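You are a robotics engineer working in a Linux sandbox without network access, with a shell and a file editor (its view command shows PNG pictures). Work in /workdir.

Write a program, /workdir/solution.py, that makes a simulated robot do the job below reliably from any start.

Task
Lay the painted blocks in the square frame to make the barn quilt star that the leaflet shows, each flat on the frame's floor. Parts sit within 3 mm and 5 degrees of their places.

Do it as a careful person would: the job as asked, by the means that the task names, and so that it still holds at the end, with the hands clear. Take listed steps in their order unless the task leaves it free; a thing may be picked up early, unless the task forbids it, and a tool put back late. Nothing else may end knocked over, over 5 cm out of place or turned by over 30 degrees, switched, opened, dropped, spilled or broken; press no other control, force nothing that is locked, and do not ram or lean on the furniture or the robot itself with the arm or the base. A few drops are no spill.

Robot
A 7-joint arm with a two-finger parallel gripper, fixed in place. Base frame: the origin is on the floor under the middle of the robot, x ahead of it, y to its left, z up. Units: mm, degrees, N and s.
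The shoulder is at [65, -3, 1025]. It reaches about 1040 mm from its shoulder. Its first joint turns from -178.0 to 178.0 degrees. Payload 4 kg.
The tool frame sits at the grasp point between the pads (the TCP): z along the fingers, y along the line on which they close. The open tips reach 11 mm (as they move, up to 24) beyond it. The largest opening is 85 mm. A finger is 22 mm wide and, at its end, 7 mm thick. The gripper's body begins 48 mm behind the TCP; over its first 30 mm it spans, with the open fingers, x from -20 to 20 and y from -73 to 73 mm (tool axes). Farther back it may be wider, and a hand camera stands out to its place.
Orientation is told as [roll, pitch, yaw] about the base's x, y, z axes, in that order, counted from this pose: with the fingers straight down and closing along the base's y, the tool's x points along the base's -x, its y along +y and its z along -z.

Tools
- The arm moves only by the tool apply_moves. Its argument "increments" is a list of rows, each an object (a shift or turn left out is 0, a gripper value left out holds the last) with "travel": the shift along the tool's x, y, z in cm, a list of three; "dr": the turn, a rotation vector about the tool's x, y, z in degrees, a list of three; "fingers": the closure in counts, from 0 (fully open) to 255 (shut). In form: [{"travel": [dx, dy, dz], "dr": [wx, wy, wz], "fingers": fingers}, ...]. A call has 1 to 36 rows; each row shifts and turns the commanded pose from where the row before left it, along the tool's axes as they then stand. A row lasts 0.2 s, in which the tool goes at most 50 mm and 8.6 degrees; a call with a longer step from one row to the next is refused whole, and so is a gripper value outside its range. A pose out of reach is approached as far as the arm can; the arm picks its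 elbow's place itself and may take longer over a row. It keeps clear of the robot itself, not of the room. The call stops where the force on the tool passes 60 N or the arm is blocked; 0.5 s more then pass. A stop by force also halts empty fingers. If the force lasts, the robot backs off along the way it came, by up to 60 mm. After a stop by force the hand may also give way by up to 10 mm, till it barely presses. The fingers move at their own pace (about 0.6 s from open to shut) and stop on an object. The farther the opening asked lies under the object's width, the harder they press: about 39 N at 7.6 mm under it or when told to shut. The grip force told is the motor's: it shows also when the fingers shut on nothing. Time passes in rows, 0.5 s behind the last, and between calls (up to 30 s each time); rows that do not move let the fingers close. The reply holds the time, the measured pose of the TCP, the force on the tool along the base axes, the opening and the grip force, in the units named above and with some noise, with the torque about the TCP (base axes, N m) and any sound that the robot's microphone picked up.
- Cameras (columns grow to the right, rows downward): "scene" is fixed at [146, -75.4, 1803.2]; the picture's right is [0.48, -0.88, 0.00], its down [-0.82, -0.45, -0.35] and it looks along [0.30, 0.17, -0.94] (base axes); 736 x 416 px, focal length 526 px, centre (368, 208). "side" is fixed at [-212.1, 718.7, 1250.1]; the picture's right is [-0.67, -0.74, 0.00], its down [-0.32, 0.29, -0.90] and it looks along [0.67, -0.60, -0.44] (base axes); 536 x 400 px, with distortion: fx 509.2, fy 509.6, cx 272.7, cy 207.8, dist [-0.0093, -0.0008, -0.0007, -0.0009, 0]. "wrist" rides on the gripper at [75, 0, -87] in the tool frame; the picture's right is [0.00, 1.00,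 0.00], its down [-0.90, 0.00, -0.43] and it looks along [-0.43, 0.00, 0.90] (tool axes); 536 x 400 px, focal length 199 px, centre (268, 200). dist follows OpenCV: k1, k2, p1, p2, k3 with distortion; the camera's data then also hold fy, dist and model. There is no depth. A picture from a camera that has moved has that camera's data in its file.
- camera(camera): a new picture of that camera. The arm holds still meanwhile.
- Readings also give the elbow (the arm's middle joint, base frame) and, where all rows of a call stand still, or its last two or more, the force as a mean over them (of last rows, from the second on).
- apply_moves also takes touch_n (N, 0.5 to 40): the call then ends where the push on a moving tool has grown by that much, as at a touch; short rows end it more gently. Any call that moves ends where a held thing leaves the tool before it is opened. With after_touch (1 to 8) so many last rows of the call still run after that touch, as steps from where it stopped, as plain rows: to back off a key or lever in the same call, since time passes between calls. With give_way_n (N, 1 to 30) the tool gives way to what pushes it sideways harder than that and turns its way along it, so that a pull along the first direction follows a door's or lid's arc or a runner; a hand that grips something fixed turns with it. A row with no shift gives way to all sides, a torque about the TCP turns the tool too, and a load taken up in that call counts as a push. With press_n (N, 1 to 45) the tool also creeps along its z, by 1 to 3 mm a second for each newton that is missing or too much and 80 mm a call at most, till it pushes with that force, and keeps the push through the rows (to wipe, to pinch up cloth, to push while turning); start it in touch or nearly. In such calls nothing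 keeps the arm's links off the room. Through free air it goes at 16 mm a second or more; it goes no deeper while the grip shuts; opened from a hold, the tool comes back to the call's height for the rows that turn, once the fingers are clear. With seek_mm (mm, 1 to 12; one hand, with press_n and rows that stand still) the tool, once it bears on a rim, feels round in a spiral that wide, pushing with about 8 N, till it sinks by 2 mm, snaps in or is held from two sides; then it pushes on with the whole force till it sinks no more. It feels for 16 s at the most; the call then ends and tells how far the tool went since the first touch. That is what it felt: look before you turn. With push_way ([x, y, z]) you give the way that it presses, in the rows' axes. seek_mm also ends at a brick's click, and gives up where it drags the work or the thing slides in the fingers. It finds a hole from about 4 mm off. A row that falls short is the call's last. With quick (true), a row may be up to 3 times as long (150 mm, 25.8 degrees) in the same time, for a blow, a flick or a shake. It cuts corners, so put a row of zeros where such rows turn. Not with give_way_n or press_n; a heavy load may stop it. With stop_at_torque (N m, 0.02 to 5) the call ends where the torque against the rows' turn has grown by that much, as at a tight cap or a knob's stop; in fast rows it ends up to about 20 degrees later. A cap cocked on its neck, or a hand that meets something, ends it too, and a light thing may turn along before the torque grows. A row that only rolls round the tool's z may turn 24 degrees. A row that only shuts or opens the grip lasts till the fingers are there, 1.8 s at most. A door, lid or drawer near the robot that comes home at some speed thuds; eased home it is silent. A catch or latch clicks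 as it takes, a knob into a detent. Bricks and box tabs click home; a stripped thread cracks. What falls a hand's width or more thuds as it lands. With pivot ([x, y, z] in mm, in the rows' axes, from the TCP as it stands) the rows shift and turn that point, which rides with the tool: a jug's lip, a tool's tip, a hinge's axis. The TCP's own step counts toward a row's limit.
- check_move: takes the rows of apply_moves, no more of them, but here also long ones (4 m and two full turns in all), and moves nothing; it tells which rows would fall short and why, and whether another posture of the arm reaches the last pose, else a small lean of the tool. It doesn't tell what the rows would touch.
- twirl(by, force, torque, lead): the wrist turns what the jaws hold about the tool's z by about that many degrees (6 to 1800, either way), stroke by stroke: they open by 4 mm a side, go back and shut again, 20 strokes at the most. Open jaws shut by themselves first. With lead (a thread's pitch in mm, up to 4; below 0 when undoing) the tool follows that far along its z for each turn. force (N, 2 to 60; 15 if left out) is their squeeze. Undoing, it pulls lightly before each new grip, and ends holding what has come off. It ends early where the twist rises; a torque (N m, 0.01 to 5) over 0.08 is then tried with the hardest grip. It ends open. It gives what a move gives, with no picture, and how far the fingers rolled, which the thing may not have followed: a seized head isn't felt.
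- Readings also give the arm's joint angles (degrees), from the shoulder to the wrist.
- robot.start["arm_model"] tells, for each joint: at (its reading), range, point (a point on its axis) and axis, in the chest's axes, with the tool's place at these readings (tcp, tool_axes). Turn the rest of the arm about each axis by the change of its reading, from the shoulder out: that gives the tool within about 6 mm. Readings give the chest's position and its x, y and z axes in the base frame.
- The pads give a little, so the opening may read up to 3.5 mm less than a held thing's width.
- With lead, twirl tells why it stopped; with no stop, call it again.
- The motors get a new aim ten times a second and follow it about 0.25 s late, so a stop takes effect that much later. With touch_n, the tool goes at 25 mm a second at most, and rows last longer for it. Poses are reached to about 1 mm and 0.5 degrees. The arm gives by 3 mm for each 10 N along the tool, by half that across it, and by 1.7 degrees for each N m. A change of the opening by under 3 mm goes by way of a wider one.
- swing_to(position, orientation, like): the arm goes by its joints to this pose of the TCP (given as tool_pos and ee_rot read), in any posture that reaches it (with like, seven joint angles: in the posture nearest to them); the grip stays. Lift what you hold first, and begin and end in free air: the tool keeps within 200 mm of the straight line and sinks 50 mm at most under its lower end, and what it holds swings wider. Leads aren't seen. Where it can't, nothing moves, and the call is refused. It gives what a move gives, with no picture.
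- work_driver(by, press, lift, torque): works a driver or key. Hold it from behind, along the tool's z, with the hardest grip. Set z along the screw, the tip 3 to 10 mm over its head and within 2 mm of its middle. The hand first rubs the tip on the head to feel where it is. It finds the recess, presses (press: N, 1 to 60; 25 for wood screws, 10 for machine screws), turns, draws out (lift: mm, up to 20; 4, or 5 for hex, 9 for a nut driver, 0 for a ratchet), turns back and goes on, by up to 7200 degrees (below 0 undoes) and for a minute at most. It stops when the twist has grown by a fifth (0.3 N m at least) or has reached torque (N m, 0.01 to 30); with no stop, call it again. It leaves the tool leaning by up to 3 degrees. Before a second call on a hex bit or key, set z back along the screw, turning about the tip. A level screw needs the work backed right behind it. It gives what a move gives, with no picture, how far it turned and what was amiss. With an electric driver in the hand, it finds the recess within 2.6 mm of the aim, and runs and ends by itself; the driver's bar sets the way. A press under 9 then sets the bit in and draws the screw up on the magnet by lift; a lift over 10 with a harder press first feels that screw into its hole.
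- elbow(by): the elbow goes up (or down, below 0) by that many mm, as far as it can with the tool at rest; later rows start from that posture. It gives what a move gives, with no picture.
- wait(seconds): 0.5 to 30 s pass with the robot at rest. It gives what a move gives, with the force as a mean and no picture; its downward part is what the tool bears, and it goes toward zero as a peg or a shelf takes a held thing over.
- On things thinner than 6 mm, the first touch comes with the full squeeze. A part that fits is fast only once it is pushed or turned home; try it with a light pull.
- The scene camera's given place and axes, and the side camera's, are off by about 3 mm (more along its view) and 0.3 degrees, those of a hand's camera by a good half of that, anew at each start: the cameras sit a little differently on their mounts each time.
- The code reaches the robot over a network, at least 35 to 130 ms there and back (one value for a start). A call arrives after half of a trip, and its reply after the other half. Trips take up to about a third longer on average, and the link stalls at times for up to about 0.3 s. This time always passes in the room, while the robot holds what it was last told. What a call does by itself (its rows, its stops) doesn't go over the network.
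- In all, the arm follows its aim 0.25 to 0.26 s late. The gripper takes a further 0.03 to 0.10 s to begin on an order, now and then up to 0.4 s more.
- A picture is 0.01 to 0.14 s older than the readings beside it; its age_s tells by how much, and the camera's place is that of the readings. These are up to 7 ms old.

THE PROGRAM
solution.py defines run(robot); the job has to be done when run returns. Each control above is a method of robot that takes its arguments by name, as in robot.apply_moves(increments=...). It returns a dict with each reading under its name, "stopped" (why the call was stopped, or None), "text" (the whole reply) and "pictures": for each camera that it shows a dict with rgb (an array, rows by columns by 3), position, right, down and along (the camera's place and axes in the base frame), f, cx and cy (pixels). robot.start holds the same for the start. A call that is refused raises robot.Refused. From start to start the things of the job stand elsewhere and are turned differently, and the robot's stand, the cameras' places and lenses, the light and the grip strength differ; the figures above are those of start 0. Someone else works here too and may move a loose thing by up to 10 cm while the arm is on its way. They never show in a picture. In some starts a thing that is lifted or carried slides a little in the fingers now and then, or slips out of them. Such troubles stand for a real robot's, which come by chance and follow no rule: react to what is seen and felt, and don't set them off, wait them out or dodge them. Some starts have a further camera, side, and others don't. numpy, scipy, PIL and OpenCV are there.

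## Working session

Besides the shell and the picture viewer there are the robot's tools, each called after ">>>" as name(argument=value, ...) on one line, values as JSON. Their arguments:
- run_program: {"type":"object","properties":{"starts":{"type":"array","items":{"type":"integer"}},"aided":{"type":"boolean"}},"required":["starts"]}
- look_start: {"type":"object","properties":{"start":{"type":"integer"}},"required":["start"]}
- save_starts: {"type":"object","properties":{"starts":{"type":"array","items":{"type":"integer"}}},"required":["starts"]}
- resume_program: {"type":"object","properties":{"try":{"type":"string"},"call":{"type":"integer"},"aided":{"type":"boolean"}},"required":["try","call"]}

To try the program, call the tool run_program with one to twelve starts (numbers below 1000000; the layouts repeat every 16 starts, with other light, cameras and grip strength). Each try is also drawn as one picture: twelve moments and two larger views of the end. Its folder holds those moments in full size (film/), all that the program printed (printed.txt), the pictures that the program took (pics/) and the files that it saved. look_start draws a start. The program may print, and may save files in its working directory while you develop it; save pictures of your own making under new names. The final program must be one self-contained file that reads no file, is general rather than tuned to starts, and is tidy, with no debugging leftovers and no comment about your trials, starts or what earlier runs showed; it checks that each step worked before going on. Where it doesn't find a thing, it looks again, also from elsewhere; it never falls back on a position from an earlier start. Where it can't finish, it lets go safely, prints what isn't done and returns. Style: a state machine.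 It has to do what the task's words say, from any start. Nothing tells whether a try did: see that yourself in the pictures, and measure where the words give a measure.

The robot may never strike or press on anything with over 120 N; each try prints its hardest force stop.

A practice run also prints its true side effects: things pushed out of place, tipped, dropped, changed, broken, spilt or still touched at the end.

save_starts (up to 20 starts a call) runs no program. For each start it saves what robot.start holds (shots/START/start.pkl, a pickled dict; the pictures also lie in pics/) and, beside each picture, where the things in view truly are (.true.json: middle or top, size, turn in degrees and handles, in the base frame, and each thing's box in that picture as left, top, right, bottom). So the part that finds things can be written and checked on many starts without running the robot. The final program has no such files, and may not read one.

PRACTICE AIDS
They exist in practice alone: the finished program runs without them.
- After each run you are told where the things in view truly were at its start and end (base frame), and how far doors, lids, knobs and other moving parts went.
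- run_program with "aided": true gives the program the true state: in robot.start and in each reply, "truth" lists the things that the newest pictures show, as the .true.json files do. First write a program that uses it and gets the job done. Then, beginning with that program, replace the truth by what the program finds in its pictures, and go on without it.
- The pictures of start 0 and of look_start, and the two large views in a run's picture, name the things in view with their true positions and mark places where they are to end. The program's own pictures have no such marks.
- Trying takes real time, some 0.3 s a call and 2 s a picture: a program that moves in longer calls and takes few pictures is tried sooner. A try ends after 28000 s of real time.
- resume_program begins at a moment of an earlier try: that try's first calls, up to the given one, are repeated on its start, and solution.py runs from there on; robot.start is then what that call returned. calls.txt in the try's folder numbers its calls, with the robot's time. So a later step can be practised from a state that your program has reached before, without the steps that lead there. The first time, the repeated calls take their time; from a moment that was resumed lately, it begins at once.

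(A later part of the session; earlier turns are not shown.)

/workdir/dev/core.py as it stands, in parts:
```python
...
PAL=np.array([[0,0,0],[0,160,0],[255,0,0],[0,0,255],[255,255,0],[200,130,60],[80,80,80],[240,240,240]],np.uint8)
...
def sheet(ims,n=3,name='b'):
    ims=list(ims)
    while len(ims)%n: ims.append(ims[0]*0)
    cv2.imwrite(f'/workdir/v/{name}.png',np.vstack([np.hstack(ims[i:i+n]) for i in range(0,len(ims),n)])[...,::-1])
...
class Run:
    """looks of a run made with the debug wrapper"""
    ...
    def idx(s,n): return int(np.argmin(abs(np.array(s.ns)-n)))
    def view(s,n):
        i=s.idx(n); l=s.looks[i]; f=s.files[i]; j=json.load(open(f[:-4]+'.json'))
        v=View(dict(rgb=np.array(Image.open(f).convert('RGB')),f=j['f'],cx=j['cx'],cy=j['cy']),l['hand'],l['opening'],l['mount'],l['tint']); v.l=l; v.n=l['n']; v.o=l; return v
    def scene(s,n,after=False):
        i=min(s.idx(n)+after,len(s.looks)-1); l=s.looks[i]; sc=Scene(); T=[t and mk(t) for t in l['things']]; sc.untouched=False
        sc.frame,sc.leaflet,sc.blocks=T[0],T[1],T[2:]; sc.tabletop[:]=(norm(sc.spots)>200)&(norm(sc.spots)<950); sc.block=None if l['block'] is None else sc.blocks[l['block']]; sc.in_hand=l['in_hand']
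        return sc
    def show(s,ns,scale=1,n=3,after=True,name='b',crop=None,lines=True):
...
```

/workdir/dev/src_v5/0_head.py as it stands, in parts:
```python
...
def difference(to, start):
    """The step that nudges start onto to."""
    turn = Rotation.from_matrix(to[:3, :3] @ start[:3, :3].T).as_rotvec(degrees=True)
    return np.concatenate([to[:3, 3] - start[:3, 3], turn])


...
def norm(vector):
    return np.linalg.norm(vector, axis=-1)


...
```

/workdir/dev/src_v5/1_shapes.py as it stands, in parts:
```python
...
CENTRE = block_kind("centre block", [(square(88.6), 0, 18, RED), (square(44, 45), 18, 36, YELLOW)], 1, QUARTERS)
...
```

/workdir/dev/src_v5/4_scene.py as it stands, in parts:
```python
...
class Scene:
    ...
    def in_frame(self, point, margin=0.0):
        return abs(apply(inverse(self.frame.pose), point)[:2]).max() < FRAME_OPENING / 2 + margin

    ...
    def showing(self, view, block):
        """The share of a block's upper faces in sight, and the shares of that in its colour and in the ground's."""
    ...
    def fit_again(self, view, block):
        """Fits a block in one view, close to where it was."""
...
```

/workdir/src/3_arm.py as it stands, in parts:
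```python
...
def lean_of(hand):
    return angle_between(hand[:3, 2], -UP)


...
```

```bash
cd /workdir && awk '$1>=350 && $1<=420' runs/031_start231/trace.txt | cut -c1-220; tail -20 runs/031_start231/trace.txt | cut -c1-200; cat src/4_scene.py
```

```text
351 carry t545
352    INJECT slot 9 [499.3 61.2 861.5] in frame
353 recover_from_slip t552
356    new red  [510.2 53.2 767.2] False
356 look_around t555 red  [501.9 39.8 767.2 59.8 0.0]
370 examine t585 red  [501.9 49.8 771.2 0.0 0.0]
378    found [505.6 52.3 786.4 64.2] True truth ([505.0, 52.0, 787.0], 64)
378 approach t600 red  [492.6 48.6 779.8 -65.3 64.2]
380 look_around t611 red  [492.6 48.6 779.8 -65.3 64.2]
380 examine t611 red  [492.6 48.6 779.8 -65.3 64.2]
388    found [505.5 52.1 786.5 64.2] True truth ([505.0, 52.0, 787.0], 64)
388 approach t630 red  [492.5 48.4 779.9 -65.6 64.2]
390    lost cent [443.9 15.6 767.2]
390 look_around t642 red  [492.3 48.5 779.9 -65.7 64.2]
390 examine t642 red  [492.3 48.5 779.9 -65.7 64.2]
392    new cent [444.0 16.1 767.2] False
398    found [505.4 52.1 786.3 64.4] True truth ([505.0, 52.0, 787.0], 64)
398 approach t660 red  [492.4 48.4 779.8 -65.5 64.4]
400    lost cent [443.8 16.1 767.2]
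400 look_around t673 red  [492.4 48.4 779.8 -65.5 64.4]
400 examine t673 red  [492.4 48.4 779.8 -65.5 64.4]
402    new cent [443.8 15.9 767.2] False
408    found [505.5 52.1 786.3 64.4] True truth ([505.0, 52.0, 787.0], 64)
408 approach t691 red  [492.5 48.3 779.8 -65.5 64.4]
410    lost cent [444.2 16.1 767.2]
410 look_around t702 red  [492.5 48.3 779.8 -65.5 64.4]
410 examine t702 red  [492.5 48.3 779.8 -65.5 64.4]
412    new cent [443.9 16.3 767.2] False
418    found [505.6 52.1 786.1 64.4] True truth ([505.0, 52.0, 787.0], 64)
418 approach t720 red  [492.6 48.4 779.6 -65.5 64.4]
420    lost cent [444.1 16.3 767.2]
420 look_around t732 red  [492.6 48.4 779.6 -65.5 64.4]
420 examine t732 red  [492.6 48.4 779.6 -65.5 64.4]
1624    new cent [443.8 16.1 767.2] False
1630    found [505.4 52.0 786.3 64.7] True truth ([505.0, 52.0, 787.0], 64)
1630 approach t4194 red  [492.4 48.2 779.9 -65.4 64.7]
1632    lost cent [444.1 16.0 767.2]
1632 look_around t4204 red  [492.4 48.2 779.9 -65.4 64.7]
1632 examine t4204 red  [492.4 48.2 779.9 -65.4 64.7]
1634    new cent [444.2 16.2 767.2] False
1640    found [505.5 52.1 786.4 64.4] True truth ([505.0, 52.0, 787.0], 64)
1640 approach t4222 red  [492.5 48.5 779.9 -65.4 64.4]
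1642    lost cent [444.0 16.0 767.2]
1642    lost red  [492.5 48.5 779.9]
1642    new red  [495.1 50.4 767.2] False
1642 look_around t4234 red  [492.5 48.5 779.9 -65.4 64.4]
1644    new cent [445.2 15.9 767.2] False
1644    new red  [516.3 55.0 767.2] False
1656 examine t4263 red  [505.5 52.1 771.2 0.0 0.0]
1664    found [505.5 52.1 786.0 64.0] True truth ([505.0, 52.0, 787.0], 64)
1664 approach t4277 red  [492.5 48.5 779.4 -65.5 64.0]
1664 give_up t4277
1665 end  real 4479

# ---------------------------------------------------------------- what is on the table

def pattern(*parts):
    """Points, each with a score for every colour that a picture may show there."""
    scores = [[values.get(colour, 0.0) for colour in range(8)] for points, values in parts for _ in points]
    return np.vstack([points for points, _ in parts]), np.array(scores)


FRAME_PATTERN = pattern(
    (at_height(np.vstack([along_outline(square(FRAME_SIDE - inset), 14) for inset in (10, 28)]), RIM_HEIGHT),
     {DARK: 1, PALE: 0.3, TABLE: -2, WOOD: -0.5}),
    (at_height(np.vstack([along_outline(square(side), 20) for side in (90, 160)]), RIM_HEIGHT),
     {WOOD: 1, RED: 1, BLUE: 1, YELLOW: 1, PALE: 0.3, TABLE: -2, DARK: -0.5}),
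    (at_height(along_outline(square(FRAME_SIDE + 14), 14), RIM_HEIGHT), {TABLE: 1, WOOD: 0.3, DARK: -0.5}))
BORDER = along_outline(SHEET * [0.975, 0.965] + [0, 5], 10)
AROUND = along_outline(SHEET * [1.03, 1.04] - [0, 6], 10)
LEAFLET_PATTERN = pattern(
    (on_sheet(BORDER[BORDER[:, 1] < 200]), {PALE: 1, DARK: 0.5, TABLE: -2}),
    (on_sheet(over_outline(SHEET, 45, 20)), {PALE: 0.5, DARK: 0.5, RED: 1, BLUE: 1, WOOD: 0.5, TABLE: -2}),
    (on_sheet(AROUND[AROUND[:, 1] < 200]), {TABLE: 1, PALE: -0.5}))


def pattern_score(view, marks):
    points, scores = marks
    return lambda poses: scores[np.arange(len(points)), view.label_at(view.project(apply(poses, points)))].sum(axis=1)


def agreement(view, marks, pose, others):
    """The share of a pattern that is in sight, and its mean score there."""
    points, scores = apply(pose, marks[0]), marks[1]
    seen = view.sees(points, others)
    return seen.mean(), scores[seen, view.label_at(view.project(points[seen]))].sum() / max(seen.sum(), 1)


def blobs(mask, least):
    """The pixels (column, row) of each patch of a mask, the largest first."""
    mask = cv2.morphologyEx(mask.astype(np.uint8), cv2.MORPH_OPEN, np.ones((3, 3), np.uint8))
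    _, numbers, stats, _ = cv2.connectedComponentsWithStats(mask, connectivity=4)
    order = [k for k in np.argsort(-stats[:, 4]) if k and stats[k, 4] >= least]
    return [np.argwhere(numbers == k)[:, ::-1] for k in order]


class Scene:
    """The frame, the leaflet and the blocks, kept up to date from each picture."""

    SURE = 0.58

    def __init__(self):
        self.frame = self.leaflet = None
        self.frame_lost = False
        self.untouched = True  # till the first block is lifted, all lie flat, so that one view tells a block's pose
        self.blocks = []
        self.spots = np.stack(np.meshgrid(*[np.arange(-1100.0, 1101, 10)] * 2), axis=-1)
        self.tabletop = np.zeros(self.spots.shape[:2], bool)

    @property
    def table(self):
        return self.frame.place[2]

    def things(self, *but):
        return [thing for thing in [self.frame, self.leaflet, *self.blocks] if thing and thing not in but]

    def missing(self):
        known = collections.Counter(block.kind for block in self.blocks if block.known)
        return [kind for kind in BLOCKS if known[kind] < kind.count]

    def in_frame(self, point, margin=0.0):
        return abs(apply(inverse(self.frame.pose), point)[:2]).max() < FRAME_OPENING / 2 + margin

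    def in_front_of(self, block):
        """The things that may hide a block's top."""
        return self.things(block, self.frame if self.in_frame(block.place, 20) else None)

    def flattened(self, pose):
        """The pose set flat on the table or on the frame's floor."""
        return pose_of([*pose[:2, 3], self.table + FLOOR_HEIGHT * self.in_frame(pose[:3, 3])], yaw_of(pose))

    def lies_flat(self, block):
        return norm(difference(block.pose, self.flattened(block.pose))) < 0.5

    def find_frame(self, view):
        """Finds the empty frame, and from its size the table's height."""
        for pixels in blobs(view.labels == WOOD, 800):
            corners = view.on_level(pixels, view.eye[2] - 100)
            middle, sides, yaw = cv2.minAreaRect(corners[:, :2].astype(np.float32))
            depth = 100 * FRAME_OPENING / max(sides)
            if min(sides) < 0.75 * max(sides) or not 200 < depth < 800:
                continue
            place = view.eye + (np.append(middle, corners[0, 2]) - view.eye) * depth / 100 - FLOOR_HEIGHT * UP
            pose, _ = search(pattern_score(view, FRAME_PATTERN), pose_of(place, yaw), [25, 25, 30, 0, 0, 10])
            fit = Fit(Thing(FRAME, pose), [view], [], [10, 10, 20, 0, 0, 5])
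            share, score = agreement(view, FRAME_PATTERN, fit.pose, [])
            if share > 0.85 and score > 0.7 and fit.support > 0.6:
                self.frame = Thing(FRAME, fit.pose)
                return

    def find_leaflet(self, view):
        """Finds the leaflet, which stands behind the frame and faces the robot."""
        score = pattern_score(view, LEAFLET_PATTERN)
        bearing = np.degrees(np.arctan2(self.frame.place[1], self.frame.place[0]))
        behind = pose_of(self.frame.place + 230 * heading(bearing), bearing)
        pose, _ = search(score, behind, [280, 280, 0, 0, 0, 60], 6000)
        pose, _ = search(score, pose, [30, 30, 0, 0, 0, 8])
        share, score = agreement(view, LEAFLET_PATTERN, pose, [])
        if share > 0.7 and score > 0.7:
            self.leaflet = Thing(LEAFLET, pose)

    def update(self, view, held=None):
        spots = np.dstack([self.spots, np.full(self.tabletop.shape, self.table)])
        self.tabletop |= (view.label_at(view.project(spots)) == TABLE) & view.looks_down_on(spots)
        self.follow_leaflet(view)
        self.follow_frame(view, held)
        if self.frame_lost:
            return
        for block in self.blocks[:]:
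            if block is not held:
                self.follow_block(view, block)
        for kind in (CENTRE, POINT, CORNER, SIDE):
            self.find_blocks(view, kind)

    def follow_leaflet(self, view):
        others = self.things(self.leaflet)
        share, score = agreement(view, LEAFLET_PATTERN, self.leaflet.pose, others)
        if share > 0.3 and score < 0.55:
            pose, _ = search(pattern_score(view, LEAFLET_PATTERN), self.leaflet.pose, [110, 110, 0, 0, 0, 25], 3000)
            share, score = agreement(view, LEAFLET_PATTERN, pose, others)
            if share > 0.3 and score > 0.75:
                self.leaflet.pose = pose

    def follow_frame(self, view, held):
        """Fits the frame anew, and moves the blocks in it along. frame.sure tells whether this view pinned it down."""
        frame = self.frame
        inside = [block for block in self.blocks if block is not held and self.in_frame(block.place, 20)]
        others = self.things(frame, *inside)
        frame.sure = False
        expected, found = agreement(view, FRAME_PATTERN, frame.pose, others)
        if expected < 0.2:
            return
        for moved in (False, True):
            pose = frame.pose
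            if moved:
                pose, _ = search(pattern_score(view, FRAME_PATTERN), pose, [120, 120, 0, 0, 0, 45], 5000, 7)
            shift = pose @ inverse(frame.pose)
            carried = [Thing(block.kind, shift @ block.pose) for block in inside]
            fit = Fit(Thing(FRAME, pose), [view], others + carried, [4, 4, 0, 0, 0, 2], (6, 3, 1.5))
            share, score = agreement(view, FRAME_PATTERN, fit.pose, others)
            pinned = norm(fit.doubt[:2]) < 1.0
            likely = score > 0.65 and fit.support > 0.4
            if moved:
                likely = likely and pinned and share > 0.25
            else:
                likely = likely or pinned and fit.support > 0.8
            if likely:
                if pinned:
                    self.move_frame(fit.pose, inside)
                    frame.sure, self.frame_lost = norm(fit.doubt[:2]) < 0.5, False
                return
        self.frame_lost |= found < 0.45 and view.looks_down_on(frame.place)

    def move_frame(self, pose, inside):
        shift = pose @ inverse(self.frame.pose)
        for thing in [self.frame, *inside]:
            thing.pose = shift @ thing.pose

    def showing(self, view, block):
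        """The share of a block's upper faces in sight, and the shares of that in its colour and in the ground's."""
        upward = block.kind.probe_normals @ block.pose[2, :3] > 0.5
        probes, colours = apply(block.pose, block.kind.probes[upward]), block.kind.probe_colours[upward]
        labels = view.label_at(view.project(probes))
        right = (labels == colours) | (labels == block.kind.colour) | (colours == YELLOW) & (labels == WOOD)
        bare = ~right & np.isin(labels, (TABLE, WOOD))
        seen = view.sees(probes, self.in_front_of(block))
        return seen.mean(), right[seen].sum() / max(seen.sum(), 1), bare[seen].sum() / max(seen.sum(), 1)

    def follow_block(self, view, block):
        """Refines a block's pose, or forgets it if it is no longer there. One in the frame may merely be covered."""
        share, right, bare = self.showing(view, block)
        distance, inside = norm(block.place - view.eye), self.in_frame(block.place)
        if share < 0.6 or not view.looks_down_on(block.place):
            return
        if right > 0.9 and distance > max(1.1 * block.seen_from, 220):
            return
        if right < 0.6 and (distance < 1.5 * block.seen_from or right < 0.3):
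            block.sure = False
            if bare > 0.4 or not (inside and block.known):
                self.blocks.remove(block)
        elif (block.known or self.untouched) and (self.frame.sure or not inside):
            fit = self.fit_again(view, block)
            if fit.support > self.SURE:
                block.pose, block.seen_from = fit.pose, distance
                block.known = block.sure = True
            elif share > 0.9 and distance < 220 and fit.support < (0.35 if inside else 0.5):
                block.sure = False

    def fit_again(self, view, block):
        """Fits a block in one view, close to where it was."""
        others, inside = self.things(block), self.in_frame(block.place)
        if not self.lies_flat(block):
            return Fit(block, [view], others, [1, 1, 0.3, 0.5, 0.5, 2])
        fit = Fit(block, [view], others, (0.7 if inside else 3) * ON_A_LEVEL)
        if fit.support > 0.75:
            return fit
        wider = Fit(block, [view], others, 3 * ON_A_LEVEL, (6, 3, 1.5)) if inside else self.fit_flat(view, block, 14)
        return best_fit([fit, wider], 0.1)

    def follow_held(self, view, block):
        """Refines the pose of the block in the fingers. Returns whether it has slid or turned there."""
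        others = self.things(block)
        level = Fit(block, [view], others, [1.5, 1.5, 0.3, 0.3, 0.3, 2])
        fit = level
        if level.support < 0.75:
            fit = best_fit([level, Fit(block, [view], others, [3, 3, 3, 5, 5, 5], (5, 3, 2, 1.5))], 0.3)
        if fit.support < 0.45:
            pose, _ = search(self.outline_score([view], block), block.pose, [10, 10, 8, 15, 15, 10], 1500, 8)
            fit = best_fit([fit, Fit(Thing(block.kind, pose), [view], others, [2, 2, 2, 4, 4, 4])], 0.2)
        if fit.support < 0.4:
            return True
        step = difference(fit.pose, block.pose)
        slid = fit is not level or norm(step[:3]) > 1.6 or norm(step[3:]) > 2.5
        poor_contrast = self.in_frame(block.place, 20) and not slid
        block.pose = nudged(block.pose, step * (0.4 if poor_contrast else 1.0))
        return slid

    def free_spots(self, block, arm):
        """Places on the table with room for a block and the open fingers, the best first."""
        inland = cv2.distanceTransform(self.tabletop.astype(np.uint8), cv2.DIST_L2, 3) * 10
        chosen = (inland > 25) & (self.spots % 20 == 0).all(axis=-1)
        spots = at_height(self.spots[chosen], self.table + 5)
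        room = np.min([thing.distance(spots) for thing in self.things(block)] + [inland[chosen] + 10], axis=0)
        awkward = np.maximum(abs(arm.bearing(spots)[1] - 500) - 120, 0)
        value = 6 * np.minimum(room, block.kind.radius + 40) - 0.2 * norm(spots - block.place) - 3 * awkward
        order = np.argsort(-value)
        return spots[order[room[order] > block.kind.radius + 6][:150], :2]

    def outline_score(self, views, block):
        """Scores poses of a block by how well its outline takes in the unexplained pixels of its colour."""
        others = self.in_front_of(block)
        sums = []
        for view in views:
            covered = view.covered_by(others)
            for solid in block.kind.solids:
                own = view.labels == solid.colour
                weights = np.where(own, 1.0, np.where(covered, -0.2, -1.0))
                weights[own & self.explained(view, solid.colour, block, 0) | (view.labels == HIDDEN)] = 0
                if block.kind is CENTRE and solid.colour == RED:
                    weights[view.labels == YELLOW] = 1
                sums.append((view, solid, np.pad(weights.cumsum(axis=1), ((0, 0), (1, 0)))))
        return lambda poses: sum(view.enclosed(rows, solid, poses) for view, solid, rows in sums)

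    def explained(self, view, colour, but=None, margin=2.0):
        """The pixels where a colour is no sign of a further block."""
        mask = view.covered_by([self.leaflet], margin + 1)
        for block in self.blocks:
            kind = block.kind
            if block is not but and colour in kind.probe_colours:
                unlike_top = kind.probes[(kind.probe_colours != colour) & (kind.probes[:, 2] == kind.height)]
                mask |= view.covered_by([block], margin) & ~view.outline(apply(block.pose, unlike_top))
        if colour == PALE:
            mask |= ~view.outline(at_height(self.table_outline(), self.table))
        return mask

    def table_outline(self):
        solid = cv2.erode(self.tabletop.astype(np.uint8), np.ones((3, 3), np.uint8)) > 0
        hull = cv2.convexHull(np.vstack([self.spots[solid], self.frame.place[:2]]).astype(np.float32))[:, 0]
        return along_outline(hull.astype(float), 15) if len(hull) > 2 else hull

    def fit_flat(self, view, block, reach):
        turn = 180 // len(block.kind.turns)
        pose, _ = search(self.outline_score([view], block), block.pose, [reach, reach, 0, 0, 0, turn], 100 + 3 * turn)
        return Fit(Thing(block.kind, pose), [view], self.things(block), 3 * ON_A_LEVEL)

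    def find_blocks(self, view, kind):
        """Adds the blocks of a kind that the view shows and that are not known yet."""
        solid = kind.solids[-1]
        top = cv2.contourArea(solid.corners[-len(solid.corners) // 2:, :2].astype(np.float32))
        for pixels in blobs((view.labels == solid.colour) & ~self.explained(view, solid.colour), 25):
            middle = view.on_level(pixels.mean(axis=0), self.table + FLOOR_HEIGHT + solid.middle[2])
            level = self.table + FLOOR_HEIGHT * self.in_frame(middle)
            middle = view.on_level(pixels.mean(axis=0), level + solid.middle[2])
            depth = (middle - view.eye) @ view.pose[:3, 2]
            size = len(pixels) * (depth / view.focal) ** 2 / top
            if not 0.3 < size < 7 or not view.looks_down_on(middle):
                continue
            if kind is not CENTRE and not self.on_table(view, pixels):
                continue
            block = Thing(kind, pose_of([*middle[:2], level]), seen_from=norm(middle - view.eye))
            fit = self.fit_flat(view, block, 25)
            block.pose, fits = fit.pose, fit.support > self.SURE
            block.known = block.sure = fits and self.untouched
            share, right, _ = self.showing(view, block)
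            likely = share > 0.55 and (right > 0.7 if fits else right > 0.5 and kind in self.missing())
            if likely and (kind is not SIDE or self.stands_alone(view, block)):
                self.add(block)

    def guess_at(self, kind, views, near):
        """Guesses at a block that may lie anyhow: where the views agree on its colour outside the known blocks."""
        across, heights = np.arange(-220, 221, 5.0), self.table + np.arange(6, 90, 5.0)
        points = np.stack(np.meshgrid(near[0] + across, near[1] + across, heights), axis=-1)
        votes = np.zeros(points.shape[:-1])
        for view in views:
            fresh = (view.labels == kind.colour) & ~self.explained(view, kind.colour, margin=1.0)
            votes += view.label_at(view.project(points), fresh)
        chosen = votes > 0
        for view in views:
            other = view.label_at(view.project(points[chosen])) != kind.colour
            votes[chosen] -= 1.5 * (other & view.sees(points[chosen], self.things(self.frame)))
        votes[chosen] *= np.min([thing.distance(points[chosen]) for thing in self.things(self.frame)], axis=0) > 0
        votes = ndimage.gaussian_filter(np.maximum(votes, 0), 1.3, mode="constant")
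        if votes.max() < 0.15:
            return None
        self.blocks.append(Thing(kind, pose_of(points.reshape(-1, 3)[votes.argmax()] - kind.height / 2 * UP)))
        return self.blocks[-1]

    def add(self, block):
        """Takes a block in, unless it would share its room with one that is better known."""
        rivals = [other for other in self.blocks
                  if min(other.distance(block.middle), block.distance(other.middle)) < 0.5]
        if block.kind is CENTRE and block.sure or all(block.sure and not other.sure for other in rivals):
            self.blocks = [other for other in self.blocks if other not in rivals] + [block]

    def stands_alone(self, view, block):
        """Whether a pale block is more than a corner of some larger pale surface."""
        ring = view.covered_by([block], 6) & ~view.covered_by([block], 2.5) & (view.labels != HIDDEN)
        ring &= ~view.covered_by([self.leaflet, self.frame] + [other for other in self.blocks if other.kind is SIDE])
        return (view.labels[ring] == PALE).sum() <= 0.3 * ring.sum()

    def on_table(self, view, pixels):
        """Whether a patch is set in the table or the frame, and is neither part of the room nor of the centre block."""
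        patch = np.zeros(view.labels.shape, np.uint8)
        patch[pixels[:, 1], pixels[:, 0]] = 1
        ring = (cv2.dilate(patch, np.ones((11, 11), np.uint8)) > cv2.dilate(patch, np.ones((5, 5), np.uint8)))
        ring &= (view.labels != HIDDEN) & ~view.covered_by(self.blocks, 1)
        if (view.labels[ring] == YELLOW).sum() > 5:
            return False
        return ring.sum() < 10 or ((view.labels == TABLE) | view.covered_by([self.frame]))[ring].mean() > 0.4

    def refit(self, block, views):
        """Fits a block in several views: flat, unless its edges clearly say otherwise."""
        others = self.things(block)
        free = Fit(block, views, others, ANYHOW, (4, 2, 1.5))
        free.pose = max((free.pose @ flip for flip in block.kind.flips), key=lambda pose: pose[2, 2])
        start = block.pose if self.lies_flat(block) else self.flattened(free.pose)
        flat = Fit(Thing(block.kind, start), views, others, 2 * ON_A_LEVEL, (4, 2, 1.5))
        step = difference(free.pose, flat.pose)
        level = step[2] < 2.5 and norm(step[3:5]) < 4
        fit = best_fit([flat, free], 0.2)
        block.pose, block.sure = self.flattened(fit.pose) if level else fit.pose, fit.support > 0.45
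        block.known |= block.sure
        block.seen_from = min(norm(view.eye - block.place) for view in views)

    def measure(self, views):
        """Fits the frame and the blocks in it in several views at once."""
        inside = [block for block in self.blocks if self.in_frame(block.place, 20)]
        self.move_frame(Fit(self.frame, views, self.things(self.frame), 2 * ON_A_LEVEL).pose, inside)
        for block in inside:
            self.refit(block, views)

    def examine(self, block, views):
        """Finds a block's pose from several views, however it lies, or forgets it."""
        self.blocks = [other for other in self.blocks if other is not block
                       and (other.known or other.kind is not block.kind or norm(other.middle - block.middle) > 55)]
        score = self.outline_score(views, block)
        lower = pose_of((0, 0, -block.kind.height / 2))
        faces = block.kind.solids[0].normals[{CENTRE: [0], CORNER: [0, 2]}.get(block.kind, [0, 2, 4])]
        poses = [block.pose]
        for face in np.repeat(faces, 5, axis=0):
            start = pose_of(block.middle) @ set_down(face)
            pose, _ = search(lambda poses: score(poses @ lower), start, [22, 22, 22, 30, 30, 180], 1500)
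            poses.append(search(lambda poses: score(poses @ lower), pose, [8, 8, 8, 25, 25, 25], 200, 8)[0] @ lower)
        fits = [Fit(Thing(block.kind, pose), views, self.things(), ANYHOW, (4, 3, 2, 1.5)) for pose in poses]
        values = score(np.array([fit.pose for fit in fits]))
        block.pose = fits[np.argmax(values / max(values.max(), 1) + [2 * fit.support for fit in fits])].pose
        self.refit(block, views)
        if block.sure:
            self.add(block)
```

```bash
cd /workdir && cat dev/core.py; ls runs/031_start231/pics | sed -n 60,90p
```

```text
import glob,pickle,sys,time,json
exec(''.join(open(f).read() for f in sorted(glob.glob('/workdir/src/[0-9]*.py'))))
np.set_printoptions(precision=2,suppress=True,linewidth=170)
NOM=np.eye(4); NOM[:3,:3]=np.array([[0,1,0],[-0.9028,0,-0.43],[-0.43,0,0.9028]]).T; NOM[:3,3]=[75,0,-87.5]
def hand_of(o):
    p=np.eye(4); p[:3,:3]=Rotation.from_euler('xyz',o['ee_rot'],degrees=True).as_matrix(); p[:3,3]=o['tool_pos']; return p@FINGERS_DOWN
def load(run,mount=NOM):
    L=pickle.load(open(f'/workdir/runs/{run}/log.pkl','rb')); out=[]
    for t,o in L:
        if o.get('pictures') and 'wrist' in o['pictures']:
            v=View(o['pictures']['wrist'],hand_of(o),o['opening'],mount,np.array([-0.05,-0.22])); v.tag=t; v.o=o; out.append(v)
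    return out
KIND={'square quilt frame':FRAME,'blue square block':CORNER,'large cream triangle':SIDE,'small red triangle':POINT}
def truth(v):
    return [Thing(KIND[t['name']],pose_of(np.array(t['centre'])-[0,0,KIND[t['name']].height/2],t['yaw'])) for t in v.o['truth'] if t['name'] in KIND]
PAL=np.array([[0,0,0],[0,160,0],[255,0,0],[0,0,255],[255,255,0],[200,130,60],[80,80,80],[240,240,240]],np.uint8)
def draw(v,things,s=1,im=None):
    im=cv2.resize(v.rgb.astype(np.uint8) if im is None else im,None,fx=s,fy=s,interpolation=cv2.INTER_CUBIC)
    for t in things:
        for so in t.kind.solids:
            P=apply(t.pose,so.corners); uv=(v.project(P)+.5)*s-.5; ok=(P-v.eye)@v.pose[:3,2]>5
            fac=(so.normals@apply(inverse(t.pose),v.eye)>so.offsets)
            for i,j in so.edges:
                onf=(abs(so.normals@so.corners[i]-so.offsets)<1e-3)&(abs(so.normals@so.corners[j]-so.offsets)<1e-3)
                if ok[i] and ok[j] and (fac&onf).any(): cv2.line(im,tuple(np.rint(uv[i]*8).astype(int).tolist()),tuple(np.rint(uv[j]*8).astype(int).tolist()),(0,255,255),1,cv2.LINE_AA,3)
    return im
def sheet(ims,n=3,name='b'):
    ims=list(ims)
    while len(ims)%n: ims.append(ims[0]*0)
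    cv2.imwrite(f'/workdir/v/{name}.png',np.vstack([np.hstack(ims[i:i+n]) for i in range(0,len(ims),n)])[...,::-1])
from PIL import Image
BYNAME={k.name:k for k in (FRAME,LEAFLET,*BLOCKS)}
def mk(t):
    b=Thing(BYNAME[t[0]],t[1].copy(),t[3]); b.sure=t[2]; b.known=t[4] if len(t)>4 else t[2]; return b
class Run:
    """looks of a run made with the debug wrapper"""
    def __init__(s,run):
        s.dir=f'/workdir/runs/{run}'; d=pickle.load(open(s.dir+'/dev.pkl','rb')); s.looks=d['looks']; s.log=d['log']
        s.files=sorted(glob.glob(s.dir+'/pics/*_wrist.png'),key=lambda f:int(f.split('/')[-1].split('_')[0]))[1:]; s.ns=[l['n'] for l in s.looks]
    def idx(s,n): return int(np.argmin(abs(np.array(s.ns)-n)))
    def view(s,n):
        i=s.idx(n); l=s.looks[i]; f=s.files[i]; j=json.load(open(f[:-4]+'.json'))
        v=View(dict(rgb=np.array(Image.open(f).convert('RGB')),f=j['f'],cx=j['cx'],cy=j['cy']),l['hand'],l['opening'],l['mount'],l['tint']); v.l=l; v.n=l['n']; v.o=l; return v
    def scene(s,n,after=False):
        i=min(s.idx(n)+after,len(s.looks)-1); l=s.looks[i]; sc=Scene(); T=[t and mk(t) for t in l['things']]; sc.untouched=False
        sc.frame,sc.leaflet,sc.blocks=T[0],T[1],T[2:]; sc.tabletop[:]=(norm(sc.spots)>200)&(norm(sc.spots)<950); sc.block=None if l['block'] is None else sc.blocks[l['block']]; sc.in_hand=l['in_hand']
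        return sc
    def show(s,ns,scale=1,n=3,after=True,name='b',crop=None,lines=True):
        ims=[]
        for k in ns:
            v=s.view(k); sc=s.scene(k,after)
            if sc.in_hand is not None and sc.block: sc.block.pose=v.hand@sc.in_hand
            im=draw(v,sc.things() if lines else [],scale)
            if crop: im=np.ascontiguousarray(im[int(crop[1]*scale):int(crop[3]*scale),int(crop[0]*scale):int(crop[2]*scale)])
            cv2.putText(im,str(v.n),(5,20),0,.7,(255,255,0),2); ims.append(im)
        sheet(ims,n,name)
class FakeRobot:
    class Refused(Exception): pass
    def __init__(s,n): s.start=pickle.load(open(f'/workdir/shots/{n%16}/start.pkl','rb'))
def job_at(R,n,after=False):
    j=Job(FakeRobot(int(R.dir.split('start')[-1]))); j.scene=R.scene(n,after); l=R.looks[R.idx(n)]; j.arm.aim=j.arm.pose=l['hand'].copy(); j.mount=l['mount']; j.block=j.scene.block; j.in_hand=j.scene.in_hand; return j
def tilt_of(pose): return angle_between(pose[:3,2],UP)
094_wrist.png
097_wrist.json
097_wrist.png
1000_wrist.json
1000_wrist.png
1002_wrist.json
1002_wrist.png
1004_wrist.json
1004_wrist.png
1006_wrist.json
1006_wrist.png
1008_wrist.json
1008_wrist.png
1010_wrist.json
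1010_wrist.png
1012_wrist.json
1012_wrist.png
1014_wrist.json
1014_wrist.png
1016_wrist.json
1016_wrist.png
1019_wrist.json
1019_wrist.png
101_wrist.json
101_wrist.png
1021_wrist.json
1021_wrist.png
1023_wrist.json
1023_wrist.png
1025_wrist.json
1025_wrist.png
```

```bash
cd /workdir/dev && cat > t231.py <<'E'
from core import *
R=Run('031_start231')
print(R.ns[R.idx(370)-1:R.idx(402)+1])
R.show([378,380,390,400],scale=1.5,n=2,after=False)
for n in (380,390,400,410):
    v=R.view(n); sc=R.scene(n); b=sc.block
    print(n,'lean',lean_of(v.hand),v.hand[:3,3],[ (t.kind.name[:4],t.known,t.sure) for t in sc.blocks if sc.in_frame(t.place)])
    print('  showing',sc.showing(v,b),norm(b.place-v.eye),b.seen_from)
    f=sc.fit_again(v,b); print('  fit',f.support,difference(f.pose,b.pose))
    for c in sc.blocks:
        if c.kind is CENTRE: print('  centre',sc.showing(v,c),c.known,c.sure,c.seen_from)
E
python t231.py
```

```text
[368, 370, 372, 374, 376, 378, 380, 382, 384, 386, 388, 390, 392, 394, 396, 398, 400, 402]
380 lean 32.612856332904514 [526.   51.5 848.5] [('crea', True, True), ('blue', True, False), ('crea', True, True), ('crea', True, True), ('blue', True, True), ('blue', True, True), ('blue', True, True), ('crea', True, True), ('cent', True, True), ('red ', np.True_, np.True_)]
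  showing (np.float64(1.0), np.float64(0.2222222222222222), np.float64(0.2777777777777778)) 174.1571983319165 203.65970221743206
  fit 0.6709956709956709 [ 1.13  1.1  -0.34  0.12 -0.57 -2.01]
  centre (np.float64(0.9026548672566371), np.float64(0.5465686274509803), np.float64(0.3897058823529412)) True True 196.76835542118923
390 lean 32.63291484504512 [526.6  52.5 847.6] [('crea', True, True), ('blue', True, True), ('crea', True, True), ('crea', True, True), ('blue', True, True), ('blue', True, True), ('blue', True, True), ('crea', True, True), ('cent', True, True), ('red ', np.True_, np.True_)]
  showing (np.float64(1.0), np.float64(0.2222222222222222), np.float64(0.3055555555555556)) 174.29155609387834 201.3748064932655
  fit 0.7172995780590719 [ 0.84  0.81 -0.28  0.12 -0.52 -1.42]
  centre (np.float64(0.8960176991150443), np.float64(0.5456790123456791), np.float64(0.4)) True True 196.31782713398056
400 lean 32.899162202538186 [526.6  51.5 847.7] [('crea', True, True), ('blue', True, True), ('crea', True, True), ('crea', True, True), ('blue', True, True), ('blue', True, True), ('blue', True, True), ('crea', True, True), ('cent', False, False), ('red ', np.True_, np.True_)]
  showing (np.float64(1.0), np.float64(0.4305555555555556), np.float64(0.08333333333333333)) 174.18832296972926 202.08858868800965
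  fit 0.7128309572301427 [ 0.68  0.77 -0.22  0.46 -0.56 -0.81]
  centre (np.float64(0.9026548672566371), np.float64(0.5416666666666666), np.float64(0.38480392156862747)) False False 194.22933446020542
410 lean 32.849040643682166 [526.2  51.7 848.4] [('crea', True, True), ('blue', True, True), ('crea', True, True), ('crea', True, True), ('blue', True, True), ('blue', True, True), ('blue', True, True), ('crea', True, True), ('cent', False, False), ('red ', np.True_, np.True_)]
  showing (np.float64(1.0), np.float64(0.4305555555555556), np.float64(0.08333333333333333)) 174.20729626500818 201.24710561572775
  fit 0.6803455723542117 [ 0.64  0.92 -0.25  0.35 -0.53 -0.8 ]
  centre (np.float64(0.9026548672566371), np.float64(0.5416666666666666), np.float64(0.3872549019607843)) False False 193.27459691500957
```

View /workdir/v/b.png

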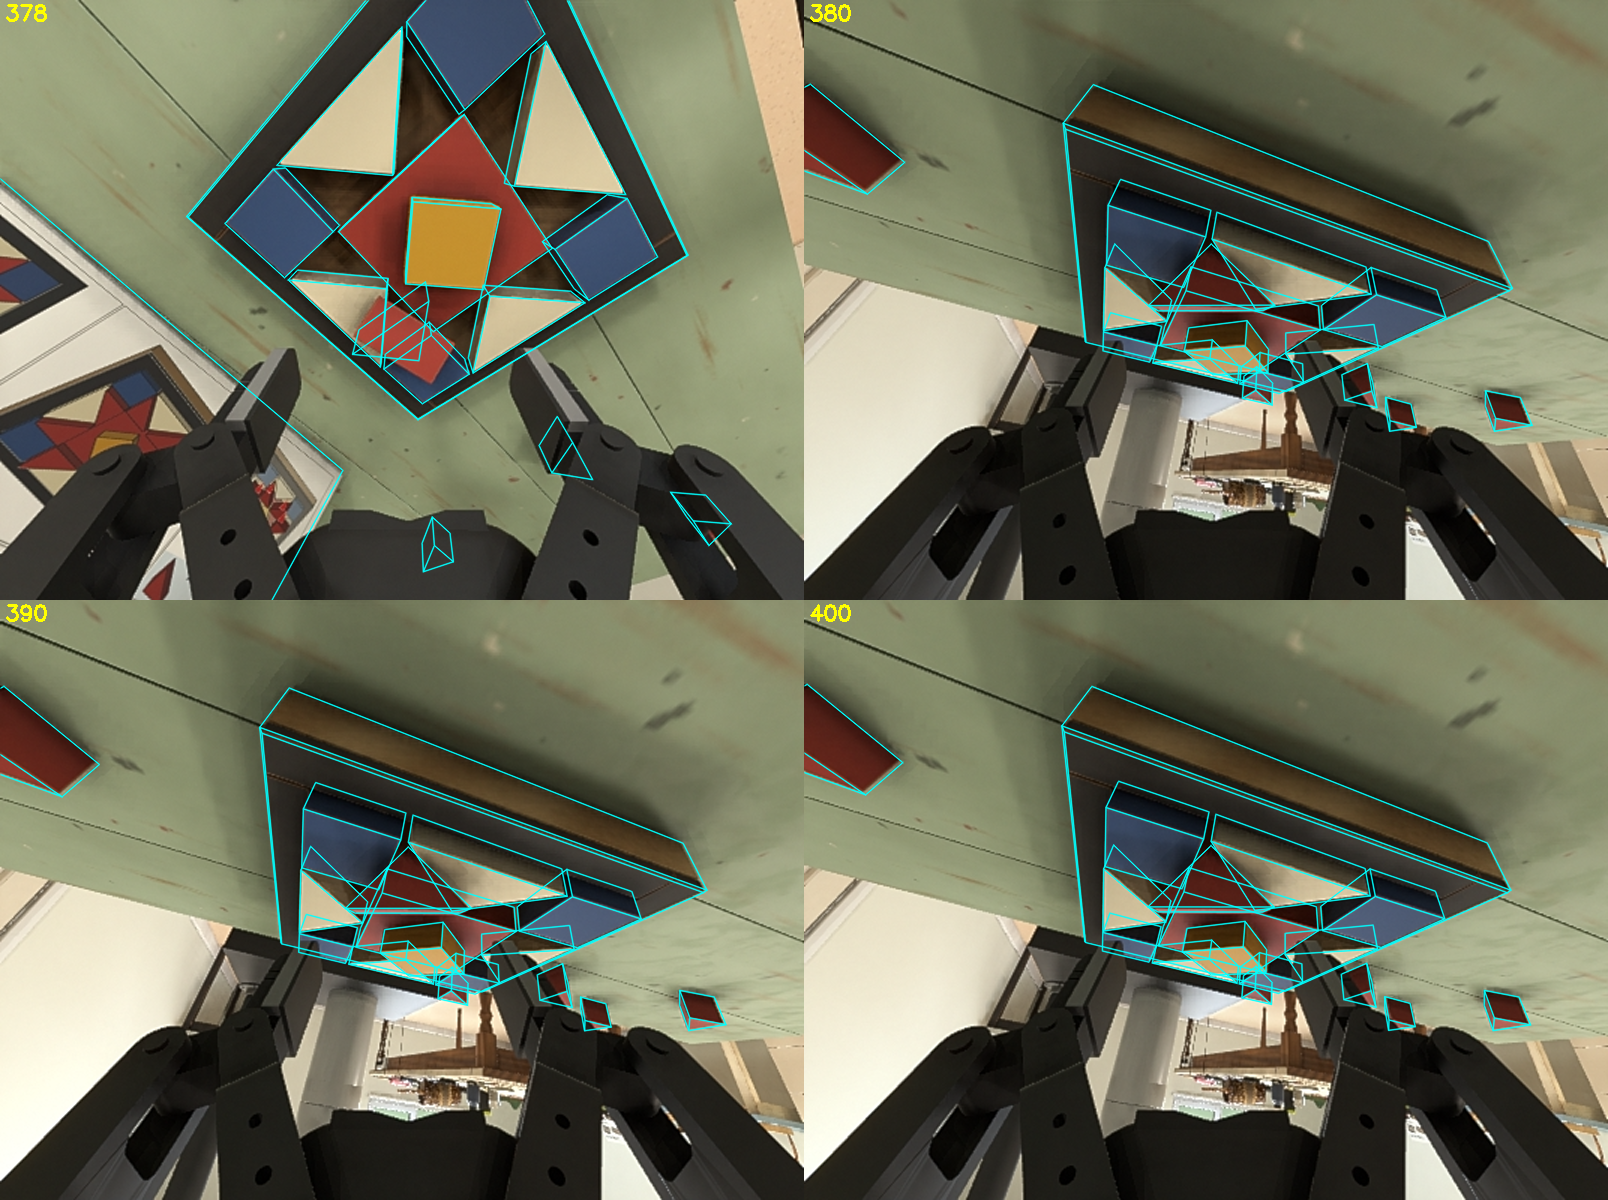

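```bash
cd /workdir/dev && cat > t231.py <<'E'
from core import *
R=Run('031_start231')
v=R.view(390)
c=(180,90,400,280)
a=cv2.resize(v.rgb.astype(np.uint8)[c[1]:c[3],c[0]:c[2]],None,fx=3.5,fy=3.5,interpolation=cv2.INTER_CUBIC)
b=cv2.resize(PAL[v.labels][c[1]:c[3],c[0]:c[2]],None,fx=3.5,fy=3.5,interpolation=cv2.INTER_NEAREST)
sheet([a,b],2)
E
python t231.py; cat ../src/2_vision.py
```

```text
# ---------------------------------------------------------------- pictures

RANDOM = np.random.default_rng(0)
ON_A_LEVEL, ANYHOW = np.array([1.0, 1, 0, 0, 0, 1]), np.array([3.0, 3, 3, 6, 6, 6])  # how a fit may move a thing
GAMMA = 1.8
PALE_GREEN = np.array([-0.05, -0.22])  # the logarithms of red and of blue over green
SWELL = 0.3  # pixels by which blur may make a thing look larger or smaller

# Points on a thing (in its own frame), the edges' normals there, the pixels found, the trust in them,
# and how much each point counts toward the support.
Edges = collections.namedtuple("Edges", "points normals pixels weights dues")


def colour_labels(rgb, table_tint):
    """Sorts the pixels by their colour against that of the table. Also returns the table's tint in this picture.

    Without a table_tint to go by, it is sought among the pale greens."""
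    light = np.log(cv2.GaussianBlur(rgb, (0, 0), 0.6) + 4)
    tint = light[..., ::2] - light[..., 1:2]
    sample, brightness = tint[:240:3, ::3].reshape(-1, 2), light[:240:3, ::3, 1].ravel()
    radii = (0.05, 0.05)
    if table_tint is None:
        table_tint, radii = PALE_GREEN, (0.12, 0.09, 0.06, 0.05, 0.05)
    for radius in radii:
        table = norm(sample - table_tint) < radius
        if table.mean() > 0.03:
            table_tint = sample[table].mean(axis=0)
    tint -= table_tint
    purple, warm = tint[..., 0] + tint[..., 1], tint[..., 0] - tint[..., 1]
    dim = light[..., 1] < np.median(brightness[table] if table.mean() > 0.03 else brightness) - 0.5
    rules = {RED: (purple > 0.55) & (warm > 0.4), BLUE: warm < -0.38, YELLOW: (purple < -0.15) & (warm > 0.7),
             WOOD: warm > 0.3, TABLE: purple + 0.4 * np.maximum(warm, -0.1) < 0.115, DARK: dim}
    return np.select(list(rules.values()), list(rules), PALE).astype(np.uint8), table_tint


class View:
    """A picture of the hand camera, with its pixels sorted by colour and the gripper masked."""

    def __init__(self, picture, hand, opening, mount, table_tint):
        self.rgb = picture["rgb"].astype(np.float32)
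        self.focal, self.centre = picture["f"], np.array([picture["cx"], picture["cy"]]) - 0.5
        self.hand = hand
        self.aim(mount)
        self.labels, self.table_tint = colour_labels(self.rgb, table_tint)
        for part in gripper_parts(opening):
            self.labels[self.outline(apply(hand, np.vstack(part)), 2.5)] = HIDDEN

    def aim(self, mount):
        self.pose = self.hand @ mount
        self.eye = self.pose[:3, 3]

    def project(self, points):
        local = (points - self.eye) @ self.pose[:3, :3]
        return local[..., :2] / np.maximum(local[..., 2:], 1.0) * self.focal + self.centre

    def on_level(self, pixels, z):
        """Where the pixels' rays meet the height z."""
        flat = (np.asarray(pixels, float) - self.centre) / self.focal
        rays = flat @ self.pose[:3, :2].T + self.pose[:3, 2]
        return self.eye + rays * (z - self.eye[2]) / np.minimum(rays[..., 2:], -1e-3)

    def looks_down_on(self, points):
        return norm(points - self.eye) < 2.1 * (self.eye[2] - points[..., 2])

    def label_at(self, pixels, labels=None):
        labels = self.labels if labels is None else labels
        column, row = np.moveaxis(np.rint(np.clip(pixels, -9, 9999)).astype(int), -1, 0)
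        rows, columns = labels.shape
        inside = (column >= 0) & (column < columns) & (row >= 0) & (row < rows)
        return np.where(inside, labels[row % rows, column % columns], HIDDEN)

    def outline(self, points, margin=0.0):
        """The mask of the points' convex hull, grown by a margin in pixels."""
        mask = np.zeros(self.labels.shape, np.uint8)
        points = points[(points - self.eye) @ self.pose[:3, 2] > 8]
        if len(points) > 2:
            hull = cv2.convexHull(np.rint(self.project(points) * 8).astype(np.int32))
            cv2.fillConvexPoly(mask, hull, 1, shift=3)
            if margin:
                cv2.polylines(mask, [hull], True, 1, int(round(2 * margin)), shift=3)
        return mask > 0

    def covered_by(self, things, margin=0.0):
        mask = np.zeros(self.labels.shape, bool)
        for thing in things:
            mask |= self.outline(apply(thing.pose, thing.kind.points), margin)
        return mask

    def sees(self, points, things):
        """Whether each point lies in the picture, clear of the gripper and of the things."""
        seen = self.label_at(self.project(points)) != HIDDEN
        for thing in things:
            back = inverse(thing.pose)
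            for solid in thing.kind.solids:
                if seen.any():
                    seen[seen] = ~solid.hides(apply(back, self.eye), apply(back, points[seen]))
        return seen

    def unshaded(self, points, things):
        """Whether the line of sight to each point keeps clear of the dark fringe beside taller blocks."""
        ahead = points + 11 * (self.eye - points) / norm(self.eye - points)[:, None]
        clear = [thing.distance(ahead) > 3.2 for thing in things if thing.kind is POINT]
        return np.all([np.ones(len(points), bool), *clear], axis=0)

    def enclosed(self, sums, solid, poses):
        """The sum of pixel weights within the solid's outline at each pose; sums are running sums along the rows."""
        pixels = self.project(apply(poses, solid.corners)).astype(np.float32)
        top, bottom = max(0, int(pixels[..., 1].min())), min(len(sums), int(pixels[..., 1].max()) + 2)
        stride = max(1, int(np.ptp(pixels[0, :, 1])) // 24)
        rows = np.arange(top, bottom, stride)
        start, run = pixels[:, solid.edges[:, 0], :, None], np.diff(pixels[:, solid.edges], axis=2)[:, :, 0, :, None]
        share = (rows.astype(np.float32) - start[:, :, 1]) / (run[:, :, 1] + 1e-4)
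        column = np.where((share >= 0) & (share <= 1), start[:, :, 0] + share * run[:, :, 0] + 0.5, np.nan)
        total = 0.0
        for sign, end in ((-1, np.fmin.reduce(column, axis=1)), (1, np.fmax.reduce(column, axis=1))):
            end = np.clip(np.nan_to_num(end), 0, sums.shape[1] - 1.01)
            whole = end.astype(int)
            total = total + sign * (sums[rows, whole] + (end - whole) * (sums[rows, whole + 1] - sums[rows, whole]))
        return total.sum(axis=1) * stride

    def edges(self, thing, others, reach):
        """Looks for the thing's edges up to reach pixels from where they should be.

        The sides of a pale block take on the table's colour, so only its upper faces are used."""
        found = [Edges(np.zeros((0, 3)), *np.zeros((2, 0, 2)), *np.zeros((2, 0)))]
        in_the_way = others + [thing] if len(thing.kind.solids) > 1 else others
        for solid in thing.kind.solids:
            facing = (solid.normals @ apply(inverse(thing.pose), self.eye) > solid.offsets)[solid.mark_faces]
            upward = np.where(facing, (solid.normals @ thing.pose[2, :3])[solid.mark_faces], -2)
            crease, lit = facing.all(axis=1), upward.max(axis=1) > 0.4
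            inner = solid.face_middles[np.choose(upward.argmax(axis=1), solid.mark_faces.T)]
            inner[~crease] = solid.middle
            chosen = facing.any(axis=1) & {DARK: ~crease, PALE: lit}.get(solid.colour, True)
            chosen[chosen] = self.sees(apply(thing.pose, solid.marks[chosen]), in_the_way)
            chosen[chosen] = self.unshaded(apply(thing.pose, solid.marks[chosen]), others)
            if not chosen.any():
                continue
            points = apply(thing.pose, solid.marks[chosen])
            pixels = self.project(points)
            run = self.project(points + 0.1 * solid.mark_runs[chosen] @ thing.pose[:3, :3].T) - pixels
            run /= norm(run)[:, None] + 1e-12
            normal = run[:, ::-1] * [1, -1]
            normal *= np.sign((normal * (pixels - self.project(apply(thing.pose, inner[chosen])))).sum(axis=1))[:, None]
            faint = crease[chosen] & (solid.colour != PALE)
            offset, weight, clear = self.steps(pixels, normal, run, reach, solid.colour, faint)
            due = np.where(faint & (weight == 0), 0.2, 1.0)
            pixels = pixels + offset[:, None] * normal
            found.append([part[clear] for part in (solid.marks[chosen], normal, pixels, weight, due)])
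        return Edges(*map(np.concatenate, zip(*found)))

    def steps(self, pixels, normal, run, reach, colour, faint):
        """Along each normal, the step in colour where a body of the given colour most likely ends.

        Returns its offset, the trust in it and whether the line is clear of the gripper."""
        offsets = np.arange(-reach - 2.5, reach + 2.6, 0.5)
        line = pixels[:, None] + offsets[:, None] * normal[:, None]
        profile = np.mean([cv2.remap(self.rgb, (line + side * run[:, None]).astype(np.float32), None, cv2.INTER_LINEAR)
                           for side in (-1, 0, 1)], axis=0)
        labels = self.label_at(line)
        inside, outside = labels[:, 1:-9], labels[:, 9:-1]
        change = profile[:, 2:] - profile[:, :-2]
        if colour == DARK:
            slope = np.maximum(3 * change @ [-0.5, 1, -0.5], 0)
            trust = (inside >= WOOD) & (outside == TABLE)
        else:
            slope = norm(change)
            own = (inside == colour) | (colour == PALE) & (inside == DARK) & np.isin(outside, (RED, WOOD))
            trust = own * np.where((outside == colour) | faint[:, None], 0.3, 1.0)
        middle = slope[:, 4:-4]
        peak = (middle >= slope[:, 3:-5]) & (middle >= slope[:, 5:-3]) & (middle > 3)
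        trust = trust * peak * np.minimum(middle / 12, 1)
        best = np.argmax(trust * np.sqrt(middle) * np.exp(-(offsets[5:-5] / reach) ** 2), axis=1)
        rows, window = np.arange(len(best)), best[:, None] + np.arange(1, 8)
        linear = (slope * (profile[:, 1:-1].mean(axis=2) + 4) ** (GAMMA - 1))[rows[:, None], window]
        mass = np.maximum(linear - 0.4 * linear[:, 3:4], 0) + 1e-9
        offset = (mass * offsets[1:-1][window]).sum(axis=1) / mass.sum(axis=1)
        return offset, trust[rows, best], (labels[:, 2:-2] != HIDDEN).all(axis=1)


def search(score, pose, spread, first=600, rounds=6):
    """The best pose within a spread of this one: random tries, then ever finer tries around the best of them."""
    spread = np.asarray(spread, float)
    steps = np.vstack([np.zeros(6), RANDOM.uniform(-1, 1, (first, 6)) * spread])
    poses = nudged(pose, steps)
    for size in 0.2 * 0.6 ** np.arange(rounds):
        best = poses[np.argsort(-score(poses))[:12]]
        steps = RANDOM.normal(size=(180, 6)) * spread * size
        poses = np.concatenate([best, nudged(np.repeat(best, 15, axis=0), steps)])
    scores = score(poses)
    return poses[scores.argmax()], scores.max()


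def solve(misses, weights, slack):
    """The step that makes the misses (pixels) small, robustly, while it stays within about slack of zero."""
    free = np.flatnonzero(slack)
    scaled = np.zeros(len(free))
    basis = np.diag(np.asarray(slack, float))[free]
    start = misses(scaled @ basis)
    slopes = np.column_stack([(misses(0.01 * row) - start) / 0.01 for row in basis])
    for width in (2.0, 1.0, 0.7, 0.5, 0.5):
        weighted = slopes.T * 2 * weights / (1 + ((start + slopes @ scaled) / width) ** 2)
        information = weighted @ slopes + np.eye(len(free))
        scaled = -np.linalg.solve(information, weighted @ start)
    return scaled @ basis, np.sqrt(np.diag(np.linalg.inv(information))) @ basis


def edge_misses(views, edges, pose):
    return np.concatenate([((view.project(apply(pose, part.points)) - part.pixels) * part.normals).sum(axis=1)
                           for view, part in zip(views, edges)])


def edge_support(edges, misses):
    """The share of the edges in sight that were found in place."""
    weights, dues = (np.concatenate([getattr(part, name) for part in edges]) for name in ("weights", "dues"))
    return ((abs(misses) < 0.9) & (weights > 0)).sum() / max(dues.sum(), 8)


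class Fit:
    """A thing's pose fitted to its edges in some views, with its support and its standard error (doubt)."""

    def __init__(self, thing, views, others, slack, reaches=(3.0, 2.0, 1.5)):
        def misses(step):
            return edge_misses(views, edges, nudged(thing.pose, step[:6])) + step[6]

        self.pose, self.support, self.doubt = thing.pose, 0.0, np.asarray(slack, float)
        for reach in reaches:
            edges = [view.edges(Thing(thing.kind, self.pose), others, reach) for view in views]
            weights = np.concatenate([part.weights for part in edges])
            if (weights > 0).sum() < 6:
                self.support = 0.0
                return
            step, self.doubt = solve(misses, weights, [*slack, SWELL])
            self.pose, self.support = nudged(thing.pose, step[:6]), edge_support(edges, misses(step))


def best_fit(fits, margin=0.0):
    """The fit with the most support, where each has to beat the one before it by a margin."""
    return max(enumerate(fits), key=lambda item: item[1].support - margin * item[0])[1]


def fit_mount(frame, views, others, mount):
    """The hand camera's mount and the frame's pose that make views from several sides agree, and the least support."""
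    def remounted(step):
        for view in views:
            view.aim(nudged(mount, step[6:12]))
        return nudged(frame.pose, step[:6])

    step = np.zeros(13)
    for reach in (5.0, 3.0, 2.0, 1.5):
        edges = [view.edges(Thing(FRAME, remounted(step)), others, reach) for view in views]
        weights = np.concatenate([part.weights for part in edges])
        step, _ = solve(lambda step: edge_misses(views, edges, remounted(step)) + step[12], weights,
                        [20, 20, 0.2, 0, 0, 5, 2, 2, 3, 0.4, 0.4, 0.4, SWELL])
    pose = remounted(step)
    support = min(edge_support([part], edge_misses([view], [part], pose) + step[12])
                  for view, part in zip(views, edges))
    return nudged(mount, step[6:12]), pose, support
```

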